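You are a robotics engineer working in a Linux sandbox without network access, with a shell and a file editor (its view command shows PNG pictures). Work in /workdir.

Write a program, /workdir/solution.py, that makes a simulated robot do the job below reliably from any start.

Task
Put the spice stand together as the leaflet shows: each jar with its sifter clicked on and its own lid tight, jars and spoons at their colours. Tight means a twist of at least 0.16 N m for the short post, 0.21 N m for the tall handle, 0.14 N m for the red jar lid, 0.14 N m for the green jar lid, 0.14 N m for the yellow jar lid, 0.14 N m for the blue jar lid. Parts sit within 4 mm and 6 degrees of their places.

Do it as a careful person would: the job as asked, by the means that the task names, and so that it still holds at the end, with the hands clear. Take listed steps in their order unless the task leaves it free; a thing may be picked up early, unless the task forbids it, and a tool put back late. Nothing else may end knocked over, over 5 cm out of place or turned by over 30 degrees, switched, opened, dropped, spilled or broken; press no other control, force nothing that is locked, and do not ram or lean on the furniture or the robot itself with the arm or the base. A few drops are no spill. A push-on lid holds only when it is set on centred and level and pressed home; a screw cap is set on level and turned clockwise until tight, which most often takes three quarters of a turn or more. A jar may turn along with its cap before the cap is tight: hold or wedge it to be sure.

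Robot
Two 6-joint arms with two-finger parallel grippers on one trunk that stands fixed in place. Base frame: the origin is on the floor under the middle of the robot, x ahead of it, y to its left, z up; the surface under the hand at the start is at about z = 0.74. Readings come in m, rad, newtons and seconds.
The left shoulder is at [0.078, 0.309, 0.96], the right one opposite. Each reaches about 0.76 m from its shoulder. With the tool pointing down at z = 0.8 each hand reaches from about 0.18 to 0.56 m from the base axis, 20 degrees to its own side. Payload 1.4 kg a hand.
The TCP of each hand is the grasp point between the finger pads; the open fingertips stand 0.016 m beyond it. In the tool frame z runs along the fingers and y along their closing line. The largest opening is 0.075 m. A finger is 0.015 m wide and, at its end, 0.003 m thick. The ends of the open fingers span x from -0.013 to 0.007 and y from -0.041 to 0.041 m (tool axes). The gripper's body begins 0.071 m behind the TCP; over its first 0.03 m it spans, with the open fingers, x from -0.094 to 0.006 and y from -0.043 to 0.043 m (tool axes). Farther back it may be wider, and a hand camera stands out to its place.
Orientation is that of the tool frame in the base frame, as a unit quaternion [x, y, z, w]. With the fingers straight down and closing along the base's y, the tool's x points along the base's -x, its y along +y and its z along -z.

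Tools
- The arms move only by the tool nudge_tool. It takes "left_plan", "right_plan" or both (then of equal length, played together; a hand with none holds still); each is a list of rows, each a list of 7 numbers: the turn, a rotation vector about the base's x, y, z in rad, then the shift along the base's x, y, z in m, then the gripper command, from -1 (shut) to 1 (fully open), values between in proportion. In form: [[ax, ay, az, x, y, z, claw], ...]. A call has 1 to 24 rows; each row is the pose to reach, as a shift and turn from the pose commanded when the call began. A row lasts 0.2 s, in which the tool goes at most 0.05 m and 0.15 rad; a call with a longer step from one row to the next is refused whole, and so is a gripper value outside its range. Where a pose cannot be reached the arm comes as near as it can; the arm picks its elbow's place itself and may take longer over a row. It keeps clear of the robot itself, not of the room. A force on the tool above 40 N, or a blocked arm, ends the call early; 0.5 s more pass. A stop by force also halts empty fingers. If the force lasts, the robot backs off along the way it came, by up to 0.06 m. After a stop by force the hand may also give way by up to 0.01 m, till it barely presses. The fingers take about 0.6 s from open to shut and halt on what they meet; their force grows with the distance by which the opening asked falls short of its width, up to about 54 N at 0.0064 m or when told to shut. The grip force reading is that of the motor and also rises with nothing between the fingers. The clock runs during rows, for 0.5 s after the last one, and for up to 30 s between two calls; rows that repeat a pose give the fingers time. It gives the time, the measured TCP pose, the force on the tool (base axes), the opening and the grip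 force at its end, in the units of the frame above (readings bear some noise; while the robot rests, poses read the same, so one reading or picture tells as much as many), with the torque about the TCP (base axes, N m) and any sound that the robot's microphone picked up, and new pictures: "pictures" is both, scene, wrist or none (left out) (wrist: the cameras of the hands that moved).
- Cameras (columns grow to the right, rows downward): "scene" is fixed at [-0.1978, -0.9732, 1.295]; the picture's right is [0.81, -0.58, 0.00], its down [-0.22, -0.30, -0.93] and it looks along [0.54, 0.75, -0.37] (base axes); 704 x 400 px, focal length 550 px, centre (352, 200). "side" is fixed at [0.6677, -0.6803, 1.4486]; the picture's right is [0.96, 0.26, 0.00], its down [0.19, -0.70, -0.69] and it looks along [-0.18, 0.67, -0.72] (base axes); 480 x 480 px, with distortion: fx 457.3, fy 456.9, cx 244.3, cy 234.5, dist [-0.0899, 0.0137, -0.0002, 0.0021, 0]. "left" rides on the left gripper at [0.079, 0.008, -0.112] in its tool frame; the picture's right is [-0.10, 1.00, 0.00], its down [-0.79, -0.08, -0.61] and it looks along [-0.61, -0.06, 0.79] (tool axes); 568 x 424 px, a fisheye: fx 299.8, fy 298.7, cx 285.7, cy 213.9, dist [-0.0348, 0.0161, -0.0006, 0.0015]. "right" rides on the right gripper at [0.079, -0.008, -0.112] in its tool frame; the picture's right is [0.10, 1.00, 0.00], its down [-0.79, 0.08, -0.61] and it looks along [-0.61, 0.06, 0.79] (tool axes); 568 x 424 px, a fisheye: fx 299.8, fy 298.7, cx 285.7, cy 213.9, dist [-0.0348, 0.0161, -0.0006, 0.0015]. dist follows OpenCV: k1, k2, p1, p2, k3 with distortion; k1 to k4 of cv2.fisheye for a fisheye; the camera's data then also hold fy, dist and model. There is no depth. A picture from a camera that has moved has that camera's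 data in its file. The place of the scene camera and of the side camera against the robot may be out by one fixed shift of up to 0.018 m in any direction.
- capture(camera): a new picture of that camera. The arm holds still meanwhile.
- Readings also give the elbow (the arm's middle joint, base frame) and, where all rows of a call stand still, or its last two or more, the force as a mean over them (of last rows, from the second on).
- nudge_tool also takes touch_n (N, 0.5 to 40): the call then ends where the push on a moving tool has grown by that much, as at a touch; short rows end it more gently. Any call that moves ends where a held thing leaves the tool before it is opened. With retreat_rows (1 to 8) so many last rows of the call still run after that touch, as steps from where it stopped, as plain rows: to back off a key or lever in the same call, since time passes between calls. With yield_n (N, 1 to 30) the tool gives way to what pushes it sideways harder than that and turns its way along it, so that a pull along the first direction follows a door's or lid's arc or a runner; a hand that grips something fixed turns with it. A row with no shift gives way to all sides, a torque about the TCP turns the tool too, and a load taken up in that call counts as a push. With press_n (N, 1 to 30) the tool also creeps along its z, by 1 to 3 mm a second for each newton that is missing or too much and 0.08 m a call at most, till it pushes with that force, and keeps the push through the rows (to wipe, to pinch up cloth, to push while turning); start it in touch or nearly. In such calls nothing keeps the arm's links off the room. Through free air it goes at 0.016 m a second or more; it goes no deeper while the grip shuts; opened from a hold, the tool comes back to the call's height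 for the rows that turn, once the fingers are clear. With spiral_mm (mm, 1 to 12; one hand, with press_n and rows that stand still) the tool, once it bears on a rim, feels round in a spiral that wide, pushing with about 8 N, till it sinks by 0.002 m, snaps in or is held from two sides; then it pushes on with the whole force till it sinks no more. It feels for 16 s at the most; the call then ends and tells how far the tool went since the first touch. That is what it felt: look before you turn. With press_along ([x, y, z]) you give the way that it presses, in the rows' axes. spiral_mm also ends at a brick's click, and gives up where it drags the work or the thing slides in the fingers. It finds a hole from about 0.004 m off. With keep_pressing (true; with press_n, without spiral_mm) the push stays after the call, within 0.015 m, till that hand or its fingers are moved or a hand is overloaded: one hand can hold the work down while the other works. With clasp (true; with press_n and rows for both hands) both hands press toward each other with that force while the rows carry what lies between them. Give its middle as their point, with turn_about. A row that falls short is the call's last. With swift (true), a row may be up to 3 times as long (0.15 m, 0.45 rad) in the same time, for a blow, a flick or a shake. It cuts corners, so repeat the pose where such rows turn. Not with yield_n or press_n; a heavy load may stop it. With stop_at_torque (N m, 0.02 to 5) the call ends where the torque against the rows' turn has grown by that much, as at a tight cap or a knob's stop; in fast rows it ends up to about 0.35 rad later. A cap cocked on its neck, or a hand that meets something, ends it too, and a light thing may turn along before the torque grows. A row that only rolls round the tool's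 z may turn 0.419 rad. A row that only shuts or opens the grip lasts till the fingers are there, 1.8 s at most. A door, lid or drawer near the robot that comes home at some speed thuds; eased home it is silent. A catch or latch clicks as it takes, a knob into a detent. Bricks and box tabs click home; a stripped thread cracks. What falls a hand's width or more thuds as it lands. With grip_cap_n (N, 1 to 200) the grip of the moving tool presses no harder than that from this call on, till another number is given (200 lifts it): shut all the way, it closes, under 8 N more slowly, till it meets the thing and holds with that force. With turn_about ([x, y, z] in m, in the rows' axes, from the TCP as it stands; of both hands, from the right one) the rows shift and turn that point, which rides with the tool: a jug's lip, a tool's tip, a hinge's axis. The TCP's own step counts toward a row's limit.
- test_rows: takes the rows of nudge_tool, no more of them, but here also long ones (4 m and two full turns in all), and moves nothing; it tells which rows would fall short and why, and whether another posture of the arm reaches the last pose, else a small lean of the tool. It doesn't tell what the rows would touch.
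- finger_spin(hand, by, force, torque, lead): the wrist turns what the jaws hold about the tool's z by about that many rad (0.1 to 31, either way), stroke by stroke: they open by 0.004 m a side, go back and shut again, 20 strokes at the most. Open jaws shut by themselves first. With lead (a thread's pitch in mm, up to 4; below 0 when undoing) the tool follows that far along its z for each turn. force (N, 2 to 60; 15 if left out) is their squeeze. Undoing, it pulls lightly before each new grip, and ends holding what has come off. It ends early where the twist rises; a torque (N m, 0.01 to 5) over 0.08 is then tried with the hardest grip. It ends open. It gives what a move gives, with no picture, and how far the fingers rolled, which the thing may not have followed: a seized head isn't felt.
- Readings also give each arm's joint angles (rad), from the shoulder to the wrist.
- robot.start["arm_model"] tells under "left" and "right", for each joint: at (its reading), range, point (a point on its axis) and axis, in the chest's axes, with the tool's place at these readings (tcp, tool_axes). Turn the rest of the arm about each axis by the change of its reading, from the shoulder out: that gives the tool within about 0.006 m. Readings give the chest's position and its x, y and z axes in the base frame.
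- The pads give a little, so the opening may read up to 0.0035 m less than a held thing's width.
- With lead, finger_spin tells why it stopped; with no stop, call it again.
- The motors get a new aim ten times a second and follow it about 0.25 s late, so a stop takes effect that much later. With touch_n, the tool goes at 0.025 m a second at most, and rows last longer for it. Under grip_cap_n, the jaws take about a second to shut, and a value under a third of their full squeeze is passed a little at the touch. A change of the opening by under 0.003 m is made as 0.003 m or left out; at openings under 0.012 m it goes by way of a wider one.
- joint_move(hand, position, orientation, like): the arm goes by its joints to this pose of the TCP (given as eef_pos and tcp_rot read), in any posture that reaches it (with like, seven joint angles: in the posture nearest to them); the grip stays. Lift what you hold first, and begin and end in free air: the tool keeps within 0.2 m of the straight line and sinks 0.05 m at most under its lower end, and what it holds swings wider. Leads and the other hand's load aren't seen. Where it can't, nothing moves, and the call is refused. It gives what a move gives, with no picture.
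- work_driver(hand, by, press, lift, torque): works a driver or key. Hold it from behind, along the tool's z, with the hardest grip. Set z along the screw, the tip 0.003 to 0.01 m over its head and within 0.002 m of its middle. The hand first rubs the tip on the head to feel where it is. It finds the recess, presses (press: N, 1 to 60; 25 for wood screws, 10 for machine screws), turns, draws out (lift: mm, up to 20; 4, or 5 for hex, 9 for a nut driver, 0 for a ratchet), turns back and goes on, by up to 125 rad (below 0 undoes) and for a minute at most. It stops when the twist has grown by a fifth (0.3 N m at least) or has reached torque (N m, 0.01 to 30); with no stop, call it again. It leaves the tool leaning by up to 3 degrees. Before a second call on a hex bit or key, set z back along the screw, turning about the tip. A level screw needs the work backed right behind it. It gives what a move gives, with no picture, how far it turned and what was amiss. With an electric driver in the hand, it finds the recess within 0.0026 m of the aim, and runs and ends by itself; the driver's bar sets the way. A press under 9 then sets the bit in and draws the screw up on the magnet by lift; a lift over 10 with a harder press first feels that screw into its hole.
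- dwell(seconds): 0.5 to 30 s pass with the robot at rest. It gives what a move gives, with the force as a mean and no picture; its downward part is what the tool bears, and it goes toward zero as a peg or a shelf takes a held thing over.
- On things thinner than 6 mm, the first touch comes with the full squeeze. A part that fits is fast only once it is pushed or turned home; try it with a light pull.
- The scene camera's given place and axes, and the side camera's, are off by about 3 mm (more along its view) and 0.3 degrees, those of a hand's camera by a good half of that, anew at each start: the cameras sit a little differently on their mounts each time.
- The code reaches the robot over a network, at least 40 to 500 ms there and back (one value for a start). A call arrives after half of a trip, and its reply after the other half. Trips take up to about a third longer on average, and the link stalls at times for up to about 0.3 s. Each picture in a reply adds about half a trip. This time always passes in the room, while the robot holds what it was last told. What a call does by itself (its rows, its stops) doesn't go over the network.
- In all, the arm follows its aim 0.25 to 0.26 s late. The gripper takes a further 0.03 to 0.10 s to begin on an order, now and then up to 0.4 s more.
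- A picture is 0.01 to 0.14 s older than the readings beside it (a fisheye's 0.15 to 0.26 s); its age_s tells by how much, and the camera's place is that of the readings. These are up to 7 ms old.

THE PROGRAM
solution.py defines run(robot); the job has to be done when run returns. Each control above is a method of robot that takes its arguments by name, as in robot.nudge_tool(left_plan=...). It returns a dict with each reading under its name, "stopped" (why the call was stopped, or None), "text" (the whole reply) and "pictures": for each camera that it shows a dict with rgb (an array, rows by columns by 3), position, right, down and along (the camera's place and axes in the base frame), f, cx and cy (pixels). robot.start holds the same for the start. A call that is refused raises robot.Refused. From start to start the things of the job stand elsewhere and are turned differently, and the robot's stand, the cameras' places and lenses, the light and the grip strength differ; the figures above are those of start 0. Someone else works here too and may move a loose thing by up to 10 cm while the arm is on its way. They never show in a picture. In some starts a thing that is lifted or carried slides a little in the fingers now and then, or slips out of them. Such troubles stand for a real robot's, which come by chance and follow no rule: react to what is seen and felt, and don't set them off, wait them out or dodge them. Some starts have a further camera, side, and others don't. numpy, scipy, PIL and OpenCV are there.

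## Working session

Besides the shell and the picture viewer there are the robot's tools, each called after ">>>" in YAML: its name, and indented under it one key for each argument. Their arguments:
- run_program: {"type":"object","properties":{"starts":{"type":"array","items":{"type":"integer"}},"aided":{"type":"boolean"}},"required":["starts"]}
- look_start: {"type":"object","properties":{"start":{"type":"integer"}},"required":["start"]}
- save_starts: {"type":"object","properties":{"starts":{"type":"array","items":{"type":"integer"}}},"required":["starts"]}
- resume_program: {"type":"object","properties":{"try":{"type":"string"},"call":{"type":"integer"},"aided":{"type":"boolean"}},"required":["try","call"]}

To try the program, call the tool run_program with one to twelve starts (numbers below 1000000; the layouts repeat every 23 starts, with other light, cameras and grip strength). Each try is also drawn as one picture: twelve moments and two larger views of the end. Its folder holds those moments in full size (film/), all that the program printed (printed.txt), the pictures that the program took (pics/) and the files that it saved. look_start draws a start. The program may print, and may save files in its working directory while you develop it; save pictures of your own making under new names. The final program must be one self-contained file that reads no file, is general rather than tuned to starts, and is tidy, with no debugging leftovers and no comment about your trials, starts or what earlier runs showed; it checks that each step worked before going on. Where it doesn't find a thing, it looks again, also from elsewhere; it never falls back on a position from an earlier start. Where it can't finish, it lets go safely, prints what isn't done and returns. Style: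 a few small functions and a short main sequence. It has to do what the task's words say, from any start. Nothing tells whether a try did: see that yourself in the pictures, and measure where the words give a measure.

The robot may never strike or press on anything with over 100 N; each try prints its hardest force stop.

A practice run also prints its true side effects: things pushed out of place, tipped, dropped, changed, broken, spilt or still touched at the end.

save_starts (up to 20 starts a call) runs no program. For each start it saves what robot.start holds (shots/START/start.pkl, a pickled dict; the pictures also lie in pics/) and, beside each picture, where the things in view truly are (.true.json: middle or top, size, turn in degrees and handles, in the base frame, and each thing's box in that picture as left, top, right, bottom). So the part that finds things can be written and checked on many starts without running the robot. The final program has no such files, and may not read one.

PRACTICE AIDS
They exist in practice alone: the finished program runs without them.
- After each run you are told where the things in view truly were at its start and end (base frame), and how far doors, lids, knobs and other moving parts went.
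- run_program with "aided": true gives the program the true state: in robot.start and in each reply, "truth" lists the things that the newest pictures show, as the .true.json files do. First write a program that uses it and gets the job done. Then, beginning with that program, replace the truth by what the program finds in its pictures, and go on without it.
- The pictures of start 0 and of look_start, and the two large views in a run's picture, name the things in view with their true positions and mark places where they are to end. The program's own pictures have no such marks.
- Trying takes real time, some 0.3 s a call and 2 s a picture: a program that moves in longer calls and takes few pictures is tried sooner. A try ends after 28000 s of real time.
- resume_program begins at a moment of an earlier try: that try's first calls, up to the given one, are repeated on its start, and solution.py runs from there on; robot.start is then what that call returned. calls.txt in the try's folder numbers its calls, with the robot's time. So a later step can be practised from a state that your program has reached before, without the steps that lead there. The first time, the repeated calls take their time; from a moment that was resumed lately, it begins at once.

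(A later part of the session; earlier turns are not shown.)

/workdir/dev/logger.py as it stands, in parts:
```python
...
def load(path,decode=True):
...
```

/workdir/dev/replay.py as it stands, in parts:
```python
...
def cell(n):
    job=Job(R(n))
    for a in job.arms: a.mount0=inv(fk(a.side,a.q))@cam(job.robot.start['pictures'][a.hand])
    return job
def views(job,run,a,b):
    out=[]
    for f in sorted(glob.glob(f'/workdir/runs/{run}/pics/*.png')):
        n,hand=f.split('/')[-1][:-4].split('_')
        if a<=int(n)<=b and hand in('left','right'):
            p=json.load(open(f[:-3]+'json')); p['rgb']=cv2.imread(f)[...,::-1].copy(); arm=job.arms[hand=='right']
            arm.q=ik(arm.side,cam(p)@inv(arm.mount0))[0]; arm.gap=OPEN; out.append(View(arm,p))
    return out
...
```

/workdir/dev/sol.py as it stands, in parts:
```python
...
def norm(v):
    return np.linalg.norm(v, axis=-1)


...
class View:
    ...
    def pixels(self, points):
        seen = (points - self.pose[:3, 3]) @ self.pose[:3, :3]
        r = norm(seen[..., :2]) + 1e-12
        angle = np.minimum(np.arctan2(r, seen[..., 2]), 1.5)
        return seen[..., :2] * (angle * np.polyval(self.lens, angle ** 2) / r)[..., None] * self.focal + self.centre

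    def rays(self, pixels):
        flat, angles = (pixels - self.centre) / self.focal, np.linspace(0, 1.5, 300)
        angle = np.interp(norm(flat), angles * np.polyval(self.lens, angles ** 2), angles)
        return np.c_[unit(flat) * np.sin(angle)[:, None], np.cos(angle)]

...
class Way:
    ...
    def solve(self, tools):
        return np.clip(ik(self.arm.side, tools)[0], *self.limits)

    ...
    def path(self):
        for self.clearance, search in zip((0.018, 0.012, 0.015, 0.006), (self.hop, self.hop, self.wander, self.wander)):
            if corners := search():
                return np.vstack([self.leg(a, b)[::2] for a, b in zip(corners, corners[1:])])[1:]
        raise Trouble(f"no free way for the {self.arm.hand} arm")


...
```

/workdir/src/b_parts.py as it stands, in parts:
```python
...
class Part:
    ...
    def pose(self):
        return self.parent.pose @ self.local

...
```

View /workdir/pics/sheet_a.jpg

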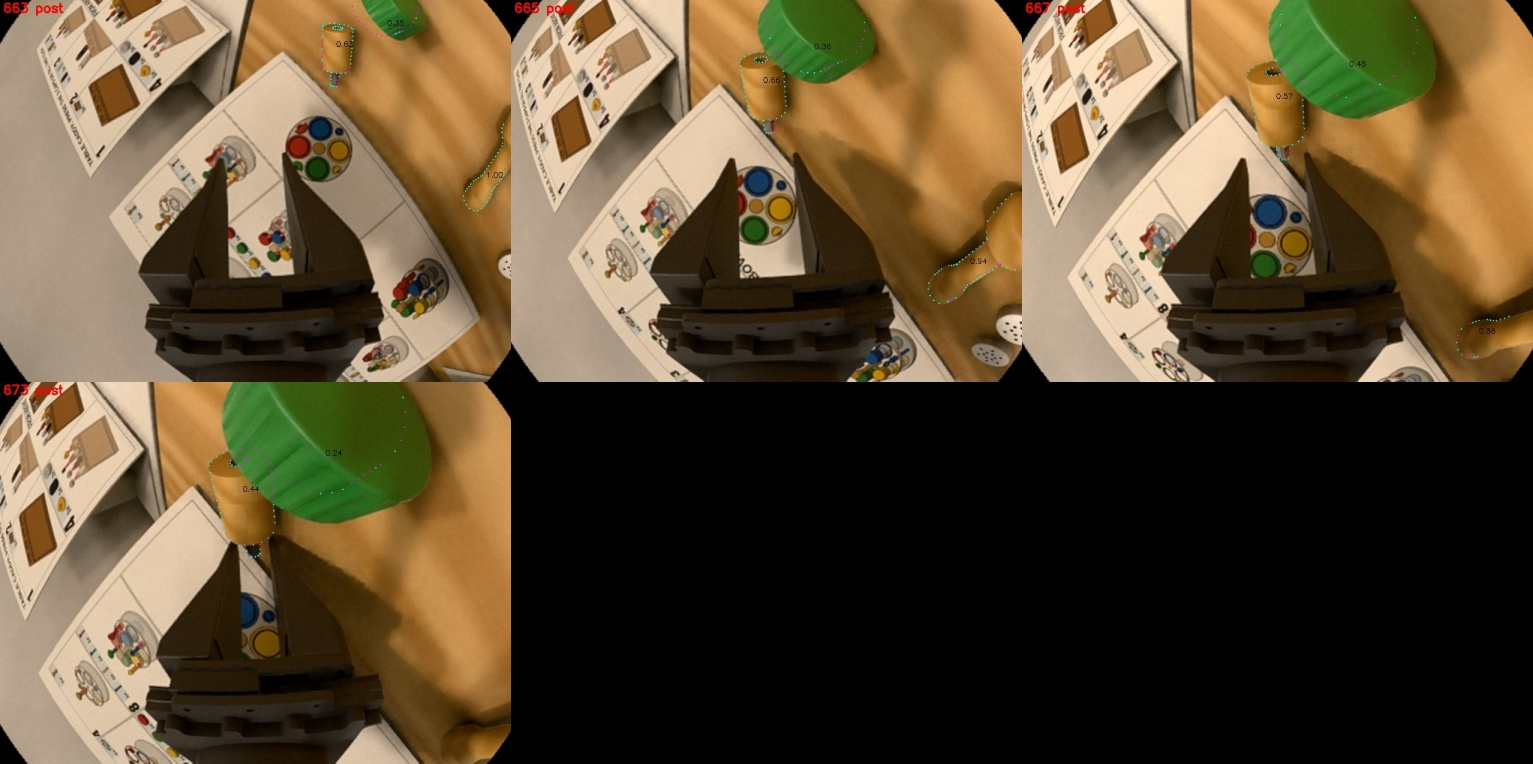

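View /workdir/pics/sheet.jpg

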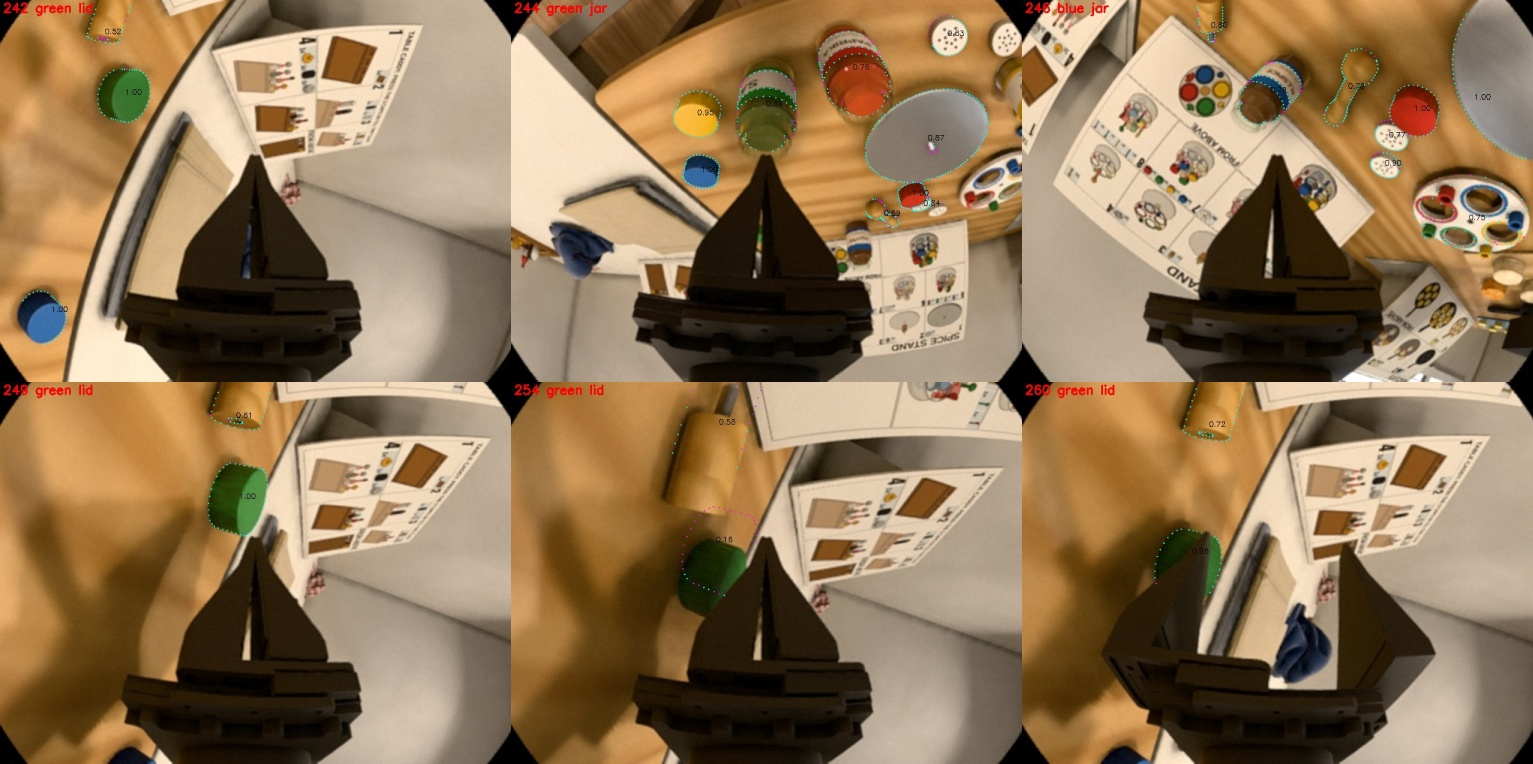

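```bash
cd /workdir && sed -n 247,258p runs/055_start142/calls.txt | cut -c1-420; echo; sed -n 666,681p runs/055_start142/calls.txt | cut -c1-330; for s in 96 119 94; do awk '/CARRY . post/{f=1} f' runs/055_start$s/log.txt | head -14 | cut -c1-150; done; cat src/c_vision.py | head -75
```

```text
247 570.7 s nudge_tool
248 574.8 s nudge_tool
249 575.7 s nudge_tool
250 578.0 s nudge_tool
251 579.1 s nudge_tool
252 580.1 s nudge_tool
253 581.2 s nudge_tool
254 582.1 s nudge_tool
255 585.0 s nudge_tool
256 588.5 s nudge_tool
257 589.8 s nudge_tool
258 591.1 s nudge_tool

666 1496.6 s nudge_tool
667 1497.5 s nudge_tool
668 1498.8 s nudge_tool
669 1500.5 s nudge_tool
670 1501.7 s nudge_tool
671 1502.8 s nudge_tool
672 1503.9 s nudge_tool
673 1504.8 s nudge_tool
674 1506.3 s nudge_tool
675 1507.4 s nudge_tool
676 1508.5 s nudge_tool
677 1509.6 s nudge_tool
678 1511.2 s nudge_tool
679 1512.5 s nudge_tool
680 1513.4 s joint_move
681 1514.9 s nudge_tool
[484 1030s] CARRY l post h53 t-105 p51 i50 -> lying [0.29, 0.12]
[486 1048s]   look post 0.59 moved [-0.  0. -0.] 0.0deg low:
[488 1054s]   look yellow jar 0.70 moved [ 0.4  0.3 -0.1] 0.1deg low:
[491 1061s]   look post 0.73 moved [-0.  0. -0.] 0.0deg low:
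[493 1064s]   look post 0.72 moved [ 0.  0. -0.] 0.0deg low:
[494 1065s]   settle 1 [0.1 0.2 1.3] bias [ -1.5   8.3 -11.6   6.4  -1.2  -2.3] spare 0.23
[496 1068s]   settle 1 [ 0.5  0.8 -0.4] bias [ -1.    9.2 -15.6  11.3  -1.4  -3.2] spare 0.15
[497 1069s]   look post 0.59 moved [ 0. -0.  0.] 0.0deg low:
[500 1072s]   settle 2 [ 0.5 -0.1 -1.8] bias [-0.3  1.1 -4.6 10.1 -1.4 -4.4] spare 0.12
[501 1074s]   grip 7.0 F 5
[502 1075s]   grip 6.4 F 45
[504 1078s]   look post 0.50 moved [-0.9 -0.5  2.2] 2.9deg low:
[508 1091s]   look post 0.79 moved [ 0.3  1.1 -1. ] 1.5deg low:
[510 1094s]   look post 0.71 moved [ 0.4  0.7 -0.5] 0.6deg low:
[360 815s] CARRY l post h53 t-105 p51 i50 -> lying [0.31, 0.16]
[363 836s]   look post 0.68 moved [ 0.  0. -0.] 0.0deg low:
[366 846s]   look blue jar 0.60 moved [ 0.   0.1 -0. ] 0.0deg low:
[369 857s]   look post 0.77 moved [-0.  0.  0.] 0.0deg low:
[371 859s]   look post 0.70 moved [-0.  0. -0.] 0.0deg low:
[372 861s]   settle 1 [-0.4 -0.3 -0.7] bias [ -2.1   4.8 -10.3   5.7  -2.2  -3.2] spare 0.23
[374 863s]   settle 1 [0.9 0.  1. ] bias [-1.7  3.7 -7.2  4.6 -1.6 -4.5] spare 0.15
[375 864s]   look post 0.73 moved [-0.  0. -0.] 0.0deg low:
[377 866s]   settle 1 [-0.1  0.4  0.7] bias [ -1.7   6.5 -12.4   7.8  -2.1  -4.6] spare 0.12
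[378 869s]   grip 6.7 F 9
[379 870s]   grip 6.4 F 31
[381 872s]   look post 0.82 moved [ 0.7 -0.3  0.8] 0.8deg low:
[384 884s]   look post 0.92 moved [0.5 0.2 0. ] 0.4deg low:
[386 887s]   look post 0.94 moved [ 0.   0.1 -0.1] 0.1deg low:
[202 506s] CARRY r post h53 t-77 p56 i55 -> lying [0.64, -0.21]
[204 518s]   look post 0.67 moved [-0.2  0.  -0. ] 0.1deg low:
[207 527s]   look green jar 0.70 moved [-0.1  0.  -0.1] 0.0deg low:
[210 535s]   look post -1.00 moved [ 0.   0.1 -0.1] 0.0deg low:
[212 538s]   look post -1.00 moved [0. 0. 0.] 0.0deg low: blue jar 0.42
[217 552s]   look post 0.68 moved [-0.2  0.  -0.1] 0.2deg low:
[221 565s]   look post 0.56 moved [-0.1  0.1 -0. ] 0.0deg low:
[223 569s]   look green jar 0.78 moved [0.  0.1 0. ] 0.0deg low:
[225 574s]   look post -1.00 moved [ 0.  0. -0.] 0.0deg low:
[227 577s]   look post -1.00 moved [0. 0. 0.] 0.0deg low: blue jar 0.40
[228 579s]   settle 1 [0.6 0.4 1.3] bias [-1.   0.9  2.5 -3.3  0.3 -1.7] spare 0.28
[233 584s]   settle 4 [1.7 0.2 1.5] bias [ 0.6  0.2  9.5  5.1 -0.6 -0.9] spare 0.22
[234 585s]   look post -1.00 moved [0. 0. 0.] 0.0deg low: blue jar 0.25
[243 596s]   settle 8 [2.3 1.5 4.6] bias [ 0.5 15.9 10.6 33.4  6.4 -2.8] spare 0.19


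# ---------------------------------------------------------------- pictures

def soft(x):
    return np.clip(np.maximum(0.5 + x, 0.15 + 0.1 * x), 0, 1)


def shade_maps(rgb):
    """How well each pixel fits each of the SHADES, from 0 to 255."""
    r, g, b = cv2.split(np.log(cv2.GaussianBlur(rgb.astype(np.float32), (0, 0), 0.8) + 8))
    warm, deep, lit = r - g, g - b, soft((np.maximum(np.maximum(r, g), b) - 3.7) / 0.4)
    maps = [soft((0.11 - warm) / 0.1) * soft((deep - 0.3) / 0.15),
            soft((deep - 2.5 * warm - 0.25) / 0.3) * soft((warm - 0.06) / 0.1),
            soft((-0.15 - deep) / 0.25),
            soft((warm - 0.62) / 0.2),
            soft((0.17 - np.abs(warm)) / 0.1) * soft((0.28 - np.abs(deep)) / 0.15),
            soft((0.2 - np.abs(warm - 0.34)) / 0.08) * soft((deep - 0.33) / 0.15)
            * soft((0.6 - deep + 2.5 * warm) / 0.3),
            np.ones_like(lit)]
    steel = np.maximum(soft((0.5 - deep) / 0.2), 1 - lit)
    return (np.dstack([shade * lit for shade in maps] + [steel]) * 255).astype(np.uint8)


def lab(rgb):
    return cv2.cvtColor(rgb.astype(np.float32) / 255, cv2.COLOR_RGB2Lab) * np.float32([0.7, 1, 1])


def edge_maps(rgb):
    """Edge direction as a vector of the doubled angle, less the grain around it: one coarse map and one fine."""
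    picture = cv2.GaussianBlur(lab(rgb), (0, 0), 0.8)
    gx, gy = (cv2.Sobel(picture, cv2.CV_32F, dx, 1 - dx, scale=1 / 8) for dx in (1, 0))
    edges = np.dstack([(gx * gx - gy * gy).sum(2), 2 * (gx * gy).sum(2)])
    edges *= 127 / (norm(edges)[..., None] + 3.0)
    edges = np.clip(edges - cv2.blur(edges, (41, 41)), -127, 127)
    return [cv2.GaussianBlur(edges, (0, 0), blur).astype(np.int8) for blur in (2.5, 0.7)]


def hidden(points, eye, rods):
    """Which points have one of the cylinders between them and the eye."""
    reach = norm(eye - points)[:, None]
    sight = (eye - points) / reach
    offset = points[:, None] - rods[:, :3]
    along, climb = (offset * rods[:, 3:6]).sum(-1), sight @ rods[:, 3:6].T + 1e-9
    enter, leave = np.sort([(0.4 * MM - along) / climb, (rods[:, 6] - 0.4 * MM - along) / climb], axis=0)
    enter, leave = np.maximum(enter, 0), np.minimum(leave, reach)
    slope = (offset * sight[:, None]).sum(-1) - along * climb
    t = np.clip(-slope / (1 - climb ** 2 + 1e-9), enter, leave)
    miss = (offset ** 2).sum(-1) - along ** 2 + 2 * t * slope + t * t * (1 - climb ** 2)
    return ((leave > enter) & (miss < np.maximum(rods[:, 8] - 0.5 * MM, 0) ** 2)).any(1)


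def screened(points, eye, tool, gap):
    """Which points have the hand between them and the eye."""
    balls = hand_balls(0, gap)[:-7]
    centres, sight = apply(tool, balls[:, :3]) - eye, points - eye
    along = np.minimum(unit(sight) @ centres.T, norm(sight)[:, None])
    miss = (centres ** 2).sum(1) - 2 * along * (unit(sight) @ centres.T) + along ** 2
    return (miss < (balls[:, 3] * 1.15 + 1.5 * MM) ** 2).any(1)


class View:
    """A picture of a hand's camera, with the arm as it stood."""

    def __init__(self, arm, picture):
        self.arm, self.q, self.gap = arm, arm.q - arm.lean * BACKLASH, arm.gap
        axes = Rotation.from_matrix(np.transpose([picture[k] for k in ("right", "down", "along")])).as_matrix()
        self.mount = inv(fk(arm.side, arm.q)) @ frame(axes, picture["position"])
        self.focal = np.array([picture["f"], picture["fy"]])
        self.centre = np.array([picture["cx"], picture["cy"]]) - 0.5
        self.lens = [*picture["dist"][::-1], 1]
        self.rgb = picture["rgb"]
        self.size = np.array(self.rgb.shape[1::-1])
        self.shades, self.edges = shade_maps(self.rgb), edge_maps(self.rgb)
        self.place()
```

```bash
cd /workdir && ls runs/055_start142/pics | sed -n '1,12p' | tr '\n' ' '; cat dev/replay.py | head -30; ls runs/055_start142/pics | grep -E "^(2[45][0-9]|260)_" | tr '\n' ' '; cat runs/055_start142/pics/001_*.json
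```

```text
000_left.json 000_left.png 000_right.json 000_right.png 000_scene.json 000_scene.png 000_side.json 000_side.png 006_left.json 006_left.png 008_left.json 008_left.png """Views rebuilt from a run's saved pictures"""
import sys,json,glob,pickle; sys.path[:0]=['/workdir/dev','/workdir']
from sol import *
np.set_printoptions(precision=3,suppress=True,linewidth=200)
class R:
    Refused=KeyError
    def __init__(s,n): s.start=pickle.load(open(f'/workdir/shots/{n}/start.pkl','rb'))
def cam(p): return frame(Rotation.from_matrix(np.transpose([p[k] for k in('right','down','along')])).as_matrix(),p['position'])
def cell(n):
    job=Job(R(n))
    for a in job.arms: a.mount0=inv(fk(a.side,a.q))@cam(job.robot.start['pictures'][a.hand])
    return job
def views(job,run,a,b):
    out=[]
    for f in sorted(glob.glob(f'/workdir/runs/{run}/pics/*.png')):
        n,hand=f.split('/')[-1][:-4].split('_')
        if a<=int(n)<=b and hand in('left','right'):
            p=json.load(open(f[:-3]+'json')); p['rgb']=cv2.imread(f)[...,::-1].copy(); arm=job.arms[hand=='right']
            arm.q=ik(arm.side,cam(p)@inv(arm.mount0))[0]; arm.gap=OPEN; out.append(View(arm,p))
    return out
def survey(job,V):
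    job.tour=lambda:V; job.find_wooden=lambda p,v:None
    for a in job.arms: a.reset=lambda:None
    job.survey()
241_right.json 241_right.png 245_right.json 245_right.png 247_right.json 247_right.png 249_right.json 249_right.png 256_right.json 256_right.png 258_right.json 258_right.png 260_right.json 260_right.png cat: 'runs/055_start142/pics/001_*.json': No such file or directory
```

```bash
cd /workdir && ls runs/055_start142/pics | grep -E "^2[3-6][0-9]_.*png" | tr '\n' ' '; cat > /tmp/t1.py <<'E'
import sys; sys.path[:0]=['/workdir/dev']
from replay import *
job=cell(4); V=views(job,'055_start142',240,268)
import glob
names=[f.split('/')[-1] for f in sorted(glob.glob('/workdir/runs/055_start142/pics/*.png')) if 240<=int(f.split('/')[-1][:3])<=268]
for n,v in zip(names,V): print(n,v.pose[:3,3],v.q)
cv2.imwrite('/workdir/pics/t.jpg',np.vstack([np.hstack([cv2.putText(cv2.resize(v.rgb[...,::-1],None,fx=.7,fy=.7),n,(5,20),0,.6,(0,0,255),2) for n,v in list(zip(names,V))[k:k+4]]) for k in (0,len(V)-4)]))
E
python3 /tmp/t1.py
```

```text
230_left.png 234_right.png 236_right.png 239_right.png 241_right.png 245_right.png 247_right.png 249_right.png 256_right.png 258_right.png 260_right.png 264_right.png 266_right.png 268_right.png 241_right.png [ 0.53  -0.181  0.811] [ 0.298  1.162  0.959  0.378  1.467 -0.183]
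245_right.png [ 0.54  -0.174  0.823] [ 0.303  1.22   0.794  0.488  1.475 -0.166]
247_right.png [0.426 0.006 0.914] [ 0.726  1.033  0.799  0.666  1.578 -0.05 ]
249_right.png [0.427 0.01  0.827] [ 0.728  1.12   0.979  0.384  1.576 -0.043]
256_right.png [ 0.405 -0.016  0.832] [ 0.72   0.966  1.262  0.272  1.574 -0.053]
258_right.png [ 0.408 -0.145  0.938] [0.409 0.767 1.236 0.774 1.678 0.137]
260_right.png [ 0.423 -0.142  0.901] [0.402 0.874 1.196 0.712 1.667 0.127]
264_right.png [ 0.43  -0.136  0.906] [0.409 0.914 1.102 0.768 1.664 0.128]
266_right.png [ 0.209 -0.049  0.992] [1.003 0.365 1.648 0.771 1.706 0.193]
268_right.png [ 0.213 -0.051  0.908] [0.993 0.471 1.845 0.459 1.7   0.184]
```

View /workdir/pics/t.jpg

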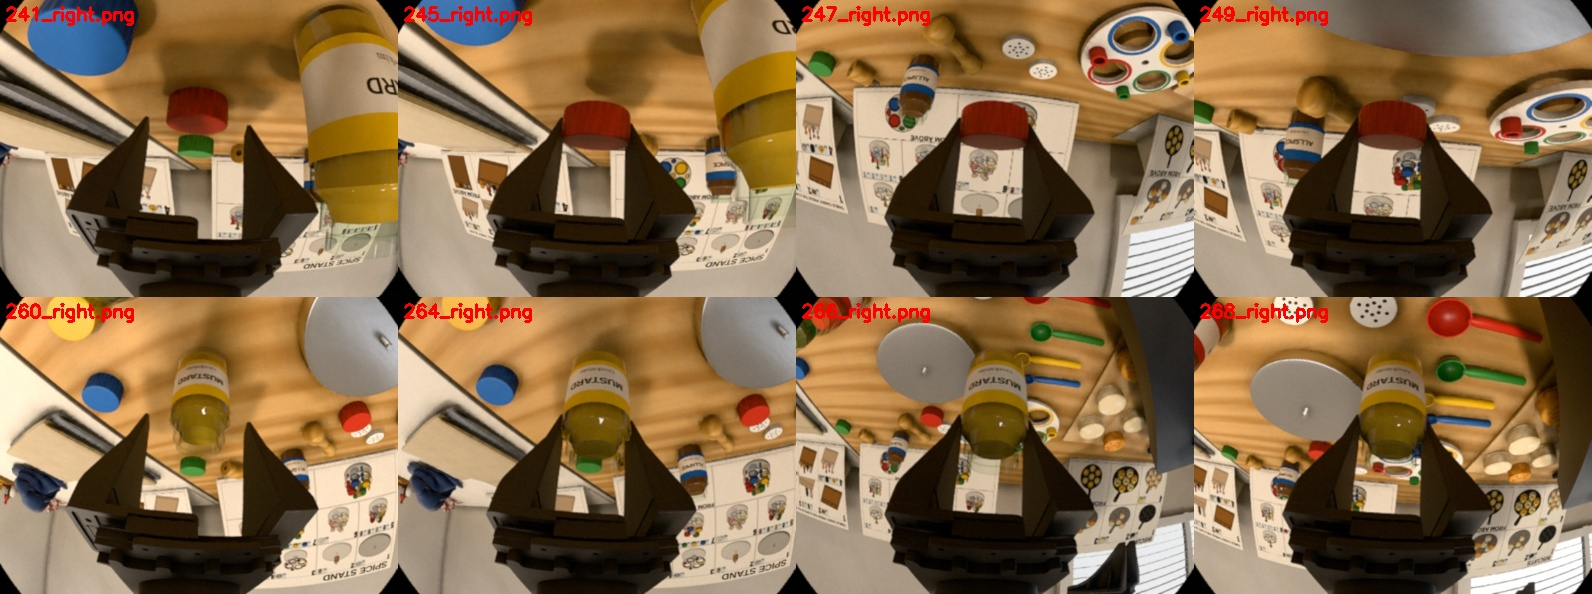

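```bash
cd /workdir && cat > /tmp/t1.py <<'E'
import sys; sys.path[:0]=['/workdir/dev']
from replay import *
job=cell(4); V=views(job,'055_start142',320,360)
import glob
names=[f.split('/')[-1] for f in sorted(glob.glob('/workdir/runs/055_start142/pics/*.png')) if 320<=int(f.split('/')[-1].split('_')[0])<=360]
for n,v in zip(names,V):
    p=json.load(open('/workdir/runs/055_start142/pics/'+n[:-3]+'json'))
    print(n,np.array(p['position']),np.array(p['along']),v.q,p.get('age_s'))
print(p.keys())
E
python3 /tmp/t1.py
```

```text
321_right.png [ 0.197 -0.247  1.108] [ 0.55   0.132 -0.825] [0.323 0.02  1.774 1.408 1.609 0.131] 0.236
323_right.png [ 0.28  -0.337  1.097] [ 0.77  0.15 -0.62] [ 0.001  0.119  1.581  1.177  1.625 -0.222] 0.23
325_right.png [ 0.35  -0.239  1.065] [ 0.905  0.102 -0.414] [0.172 0.285 1.438 0.935 1.597 0.154] 0.214
327_right.png [ 0.413 -0.212  1.063] [ 0.525  0.706 -0.474] [ 0.443  0.45   1.252  0.967  1.534 -0.58 ] 0.211
329_right.png [ 0.315 -0.129  1.067] [ 0.196  0.773 -0.604] [ 0.75   0.431  1.285  1.215  1.408 -0.43 ] 0.239
331_right.png [ 0.292 -0.149  1.1  ] [-0.174  0.557 -0.812] [ 0.946  0.237  1.546  1.364  1.611 -0.854] 0.215
335_right.png [ 0.304 -0.12   1.041] [ 0.695 -0.495 -0.522] [0.384 0.278 1.557 1.169 1.919 0.994] 0.208
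337_right.png [ 0.312 -0.235  1.054] [ 0.436  0.603 -0.668] [ 0.374  0.345  1.502  1.205  1.356 -0.304] 0.218
340_right.png [ 0.634 -0.174  0.986] [ 0.298  0.677 -0.673] [ 0.428  0.909  1.283  0.035  1.678 -1.798] 0.227
342_right.png [ 0.568 -0.045  0.991] [ 0.022  0.718 -0.696] [ 0.693  0.92   1.047  0.52   1.659 -1.55 ] 0.219
344_right.png [ 0.635 -0.179  0.874] [ 0.308  0.669 -0.677] [ 0.42   1.152  1.299 -0.218  1.687 -1.795] 0.23
346_right.png [ 0.679 -0.163  0.874] [ 0.308  0.679 -0.666] [ 0.413  1.351  0.88  -0.016  1.67  -1.804] 0.219
353_right.png [ 0.635 -0.177  0.887] [ 0.3    0.674 -0.675] [ 0.422  1.117  1.313 -0.2    1.678 -1.8  ] 0.22
357_left.png [0.191 0.205 1.114] [ 0.57  -0.248 -0.783] [0.521 0.038 1.698 1.393 1.579 0.201] 0.19
359_left.png [0.265 0.345 1.103] [ 0.66  -0.456 -0.597] [ 0.135 -0.071  1.757  1.129  1.581 -0.553] 0.198
dict_keys(['position', 'right', 'down', 'along', 'f', 'cx', 'cy', 'fy', 'dist', 'model', 'age_s'])
```

```bash
cd /workdir && sed -i 's/320,360/274,302/; s/320<=/274<=/; s/<=360/<=302/' /tmp/t1.py && python3 /tmp/t1.py
```

```text
275_right.png [ 0.196 -0.065  0.927] [ 0.591  0.634 -0.499] [1.011 0.362 1.919 0.488 1.705 0.195] 0.225
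279_right.png [0.607 0.016 0.922] [ 0.778 -0.572 -0.26 ] [ 0.359  1.039  1.197 -0.204  1.854  1.665] 0.231
281_right.png [ 0.312 -0.226  0.953] [ 0.767  0.3   -0.567] [ 0.326  0.339  1.866  0.623  1.606 -0.012] 0.224
284_right.png [ 0.519 -0.061  0.957] [ 0.394  0.819 -0.418] [ 0.665  1.062  0.691  0.738  1.652 -0.77 ] 0.216
287_right.png [0.606 0.016 0.811] [ 0.776 -0.573 -0.263] [ 0.36   1.304  1.14  -0.402  1.855  1.662] 0.217
292_right.png [0.652 0.035 0.812] [ 0.78  -0.572 -0.254] [ 0.362  1.61   0.484 -0.071  1.858  1.664] 0.21
299_right.png [0.609 0.024 0.836] [ 0.803 -0.539 -0.254] [ 0.365  1.278  1.107 -0.376  1.823  1.658] 0.213
302_left.png [0.239 0.223 1.112] [ 0.513 -0.311 -0.8  ] [0.444 0.183 1.557 1.417 1.568 0.001] 0.192
dict_keys(['position', 'right', 'down', 'along', 'f', 'cx', 'cy', 'fy', 'dist', 'model', 'age_s'])
```

```bash
cd /workdir && ls runs/055_start142/ck* | head -3; cat > dev/t_pnp.py <<'E'
"""where a picture was truly taken, from points triangulated in other pictures"""
import sys; sys.path[:0]=['/workdir/dev']
from replay import *
from scipy.optimize import least_squares
run,ck=sys.argv[1:3]; ns=list(map(int,sys.argv[3:]))
job=cell(4); old=pickle.load(open(f'/workdir/runs/{run}/{ck}.pkl','rb'))[0]
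for a,b in zip(job.arms,old.arms):
    a.error=b.error.copy(); a.error[12:18]=0; print(np.degrees(a.error[:12]))
V=[views(job,run,n,n)[0] for n in ns]
sift=cv2.SIFT_create(1500,contrastThreshold=.02); F=[]
for v in V:
    g=cv2.cvtColor(v.rgb,cv2.COLOR_RGB2GRAY); m=cv2.erode((cv2.blur(g,(7,7))>60).astype(np.uint8),np.ones((5,5))); k,d=sift.detectAndCompute(g,m); F.append((np.array([s.pt for s in k])-.25,d))
def match(i,j): return {a.queryIdx:a.trainIdx for a,b in cv2.BFMatcher().knnMatch(F[i][1],F[j][1],2) if a.distance<.7*b.distance}
m1,m2=match(0,1),match(0,2); P=[];U=[]
for k in set(m1)&set(m2):
    A=np.zeros((3,3));b=np.zeros(3); rs=[]
    for v,px in((V[0],F[0][0][k]),(V[1],F[1][0][m1[k]])):
        d=v.pose[:3,:3]@v.rays(px[None])[0]; M=np.eye(3)-np.outer(d,d); A+=M; b+=M@v.pose[:3,3]
    p=np.linalg.solve(A,b)
    if norm(V[0].pixels(p[None])[0]-F[0][0][k])<3: P.append(p);U.append(F[2][0][m2[k]])
P,U=np.array(P),np.array(U); v=V[2]; T=v.pose.copy(); print(len(P),'miss',np.median(U-v.pixels(P),0)); print(np.c_[P,U-v.pixels(P)][::max(1,len(P)//8)])
E
python3 dev/t_pnp.py 055_start142 ck_0056s 287 279 292; python3 dev/t_pnp.py 055_start142 ck_0056s 287 279 299 | tail -9; python3 - <<'E'
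import cv2,numpy as np
cv2.imwrite('/workdir/pics/t.jpg',np.hstack([cv2.imread(f'/workdir/runs/055_start142/v/{n:04d}.jpg')[:420,100:650] for n in (249,254)]))
E
```

```text
runs/055_start142/ck_0056s.pkl
runs/055_start142/ck_0579.pkl
runs/055_start142/ck_0625.pkl
[-1.703 -0.299 -0.031  0.51  -0.53  -3.167  0.    -1.079  0.489 -1.446 -4.279  0.   ]
[ 0.484 -1.145  0.018 -2.265 -2.     0.634  0.    -1.754 -0.252  2.051 -5.178  0.   ]
53 miss [-2.757 20.192]
[[ 1.016  0.046  0.93  -3.683 22.842]
 [ 0.962  0.033  0.852 -2.449 25.059]
 [ 0.988  0.018  0.862 -2.645 24.033]
 [ 1.018 -0.05   0.81  -1.827 21.509]
 [ 1.031  0.078  0.994 -4.136 21.121]
 [ 1.012  0.094  0.985 -5.157 22.684]
 [ 1.203 -0.113  0.972 -3.63  16.431]
 [ 1.139 -0.057  0.957 -3.009 17.389]
 [ 1.237 -0.217  0.881 -3.622 15.271]]
[[ 1.04  -0.044  0.853  0.802 -3.59 ]
 [ 0.977  0.019  0.854  1.206 -4.216]
 [ 1.671 -0.535  1.463 -4.566 -2.668]
 [ 1.085  0.029  0.996  1.182 -3.081]
 [ 1.03   0.075  0.987  1.495 -3.722]
 [ 1.003 -0.035  0.816  0.847 -3.873]
 [ 0.994 -0.023  0.817  1.037 -3.778]
 [ 1.075 -0.084  0.839  0.456 -3.485]
 [ 0.996 -0.018  0.828  0.835 -3.887]]
```

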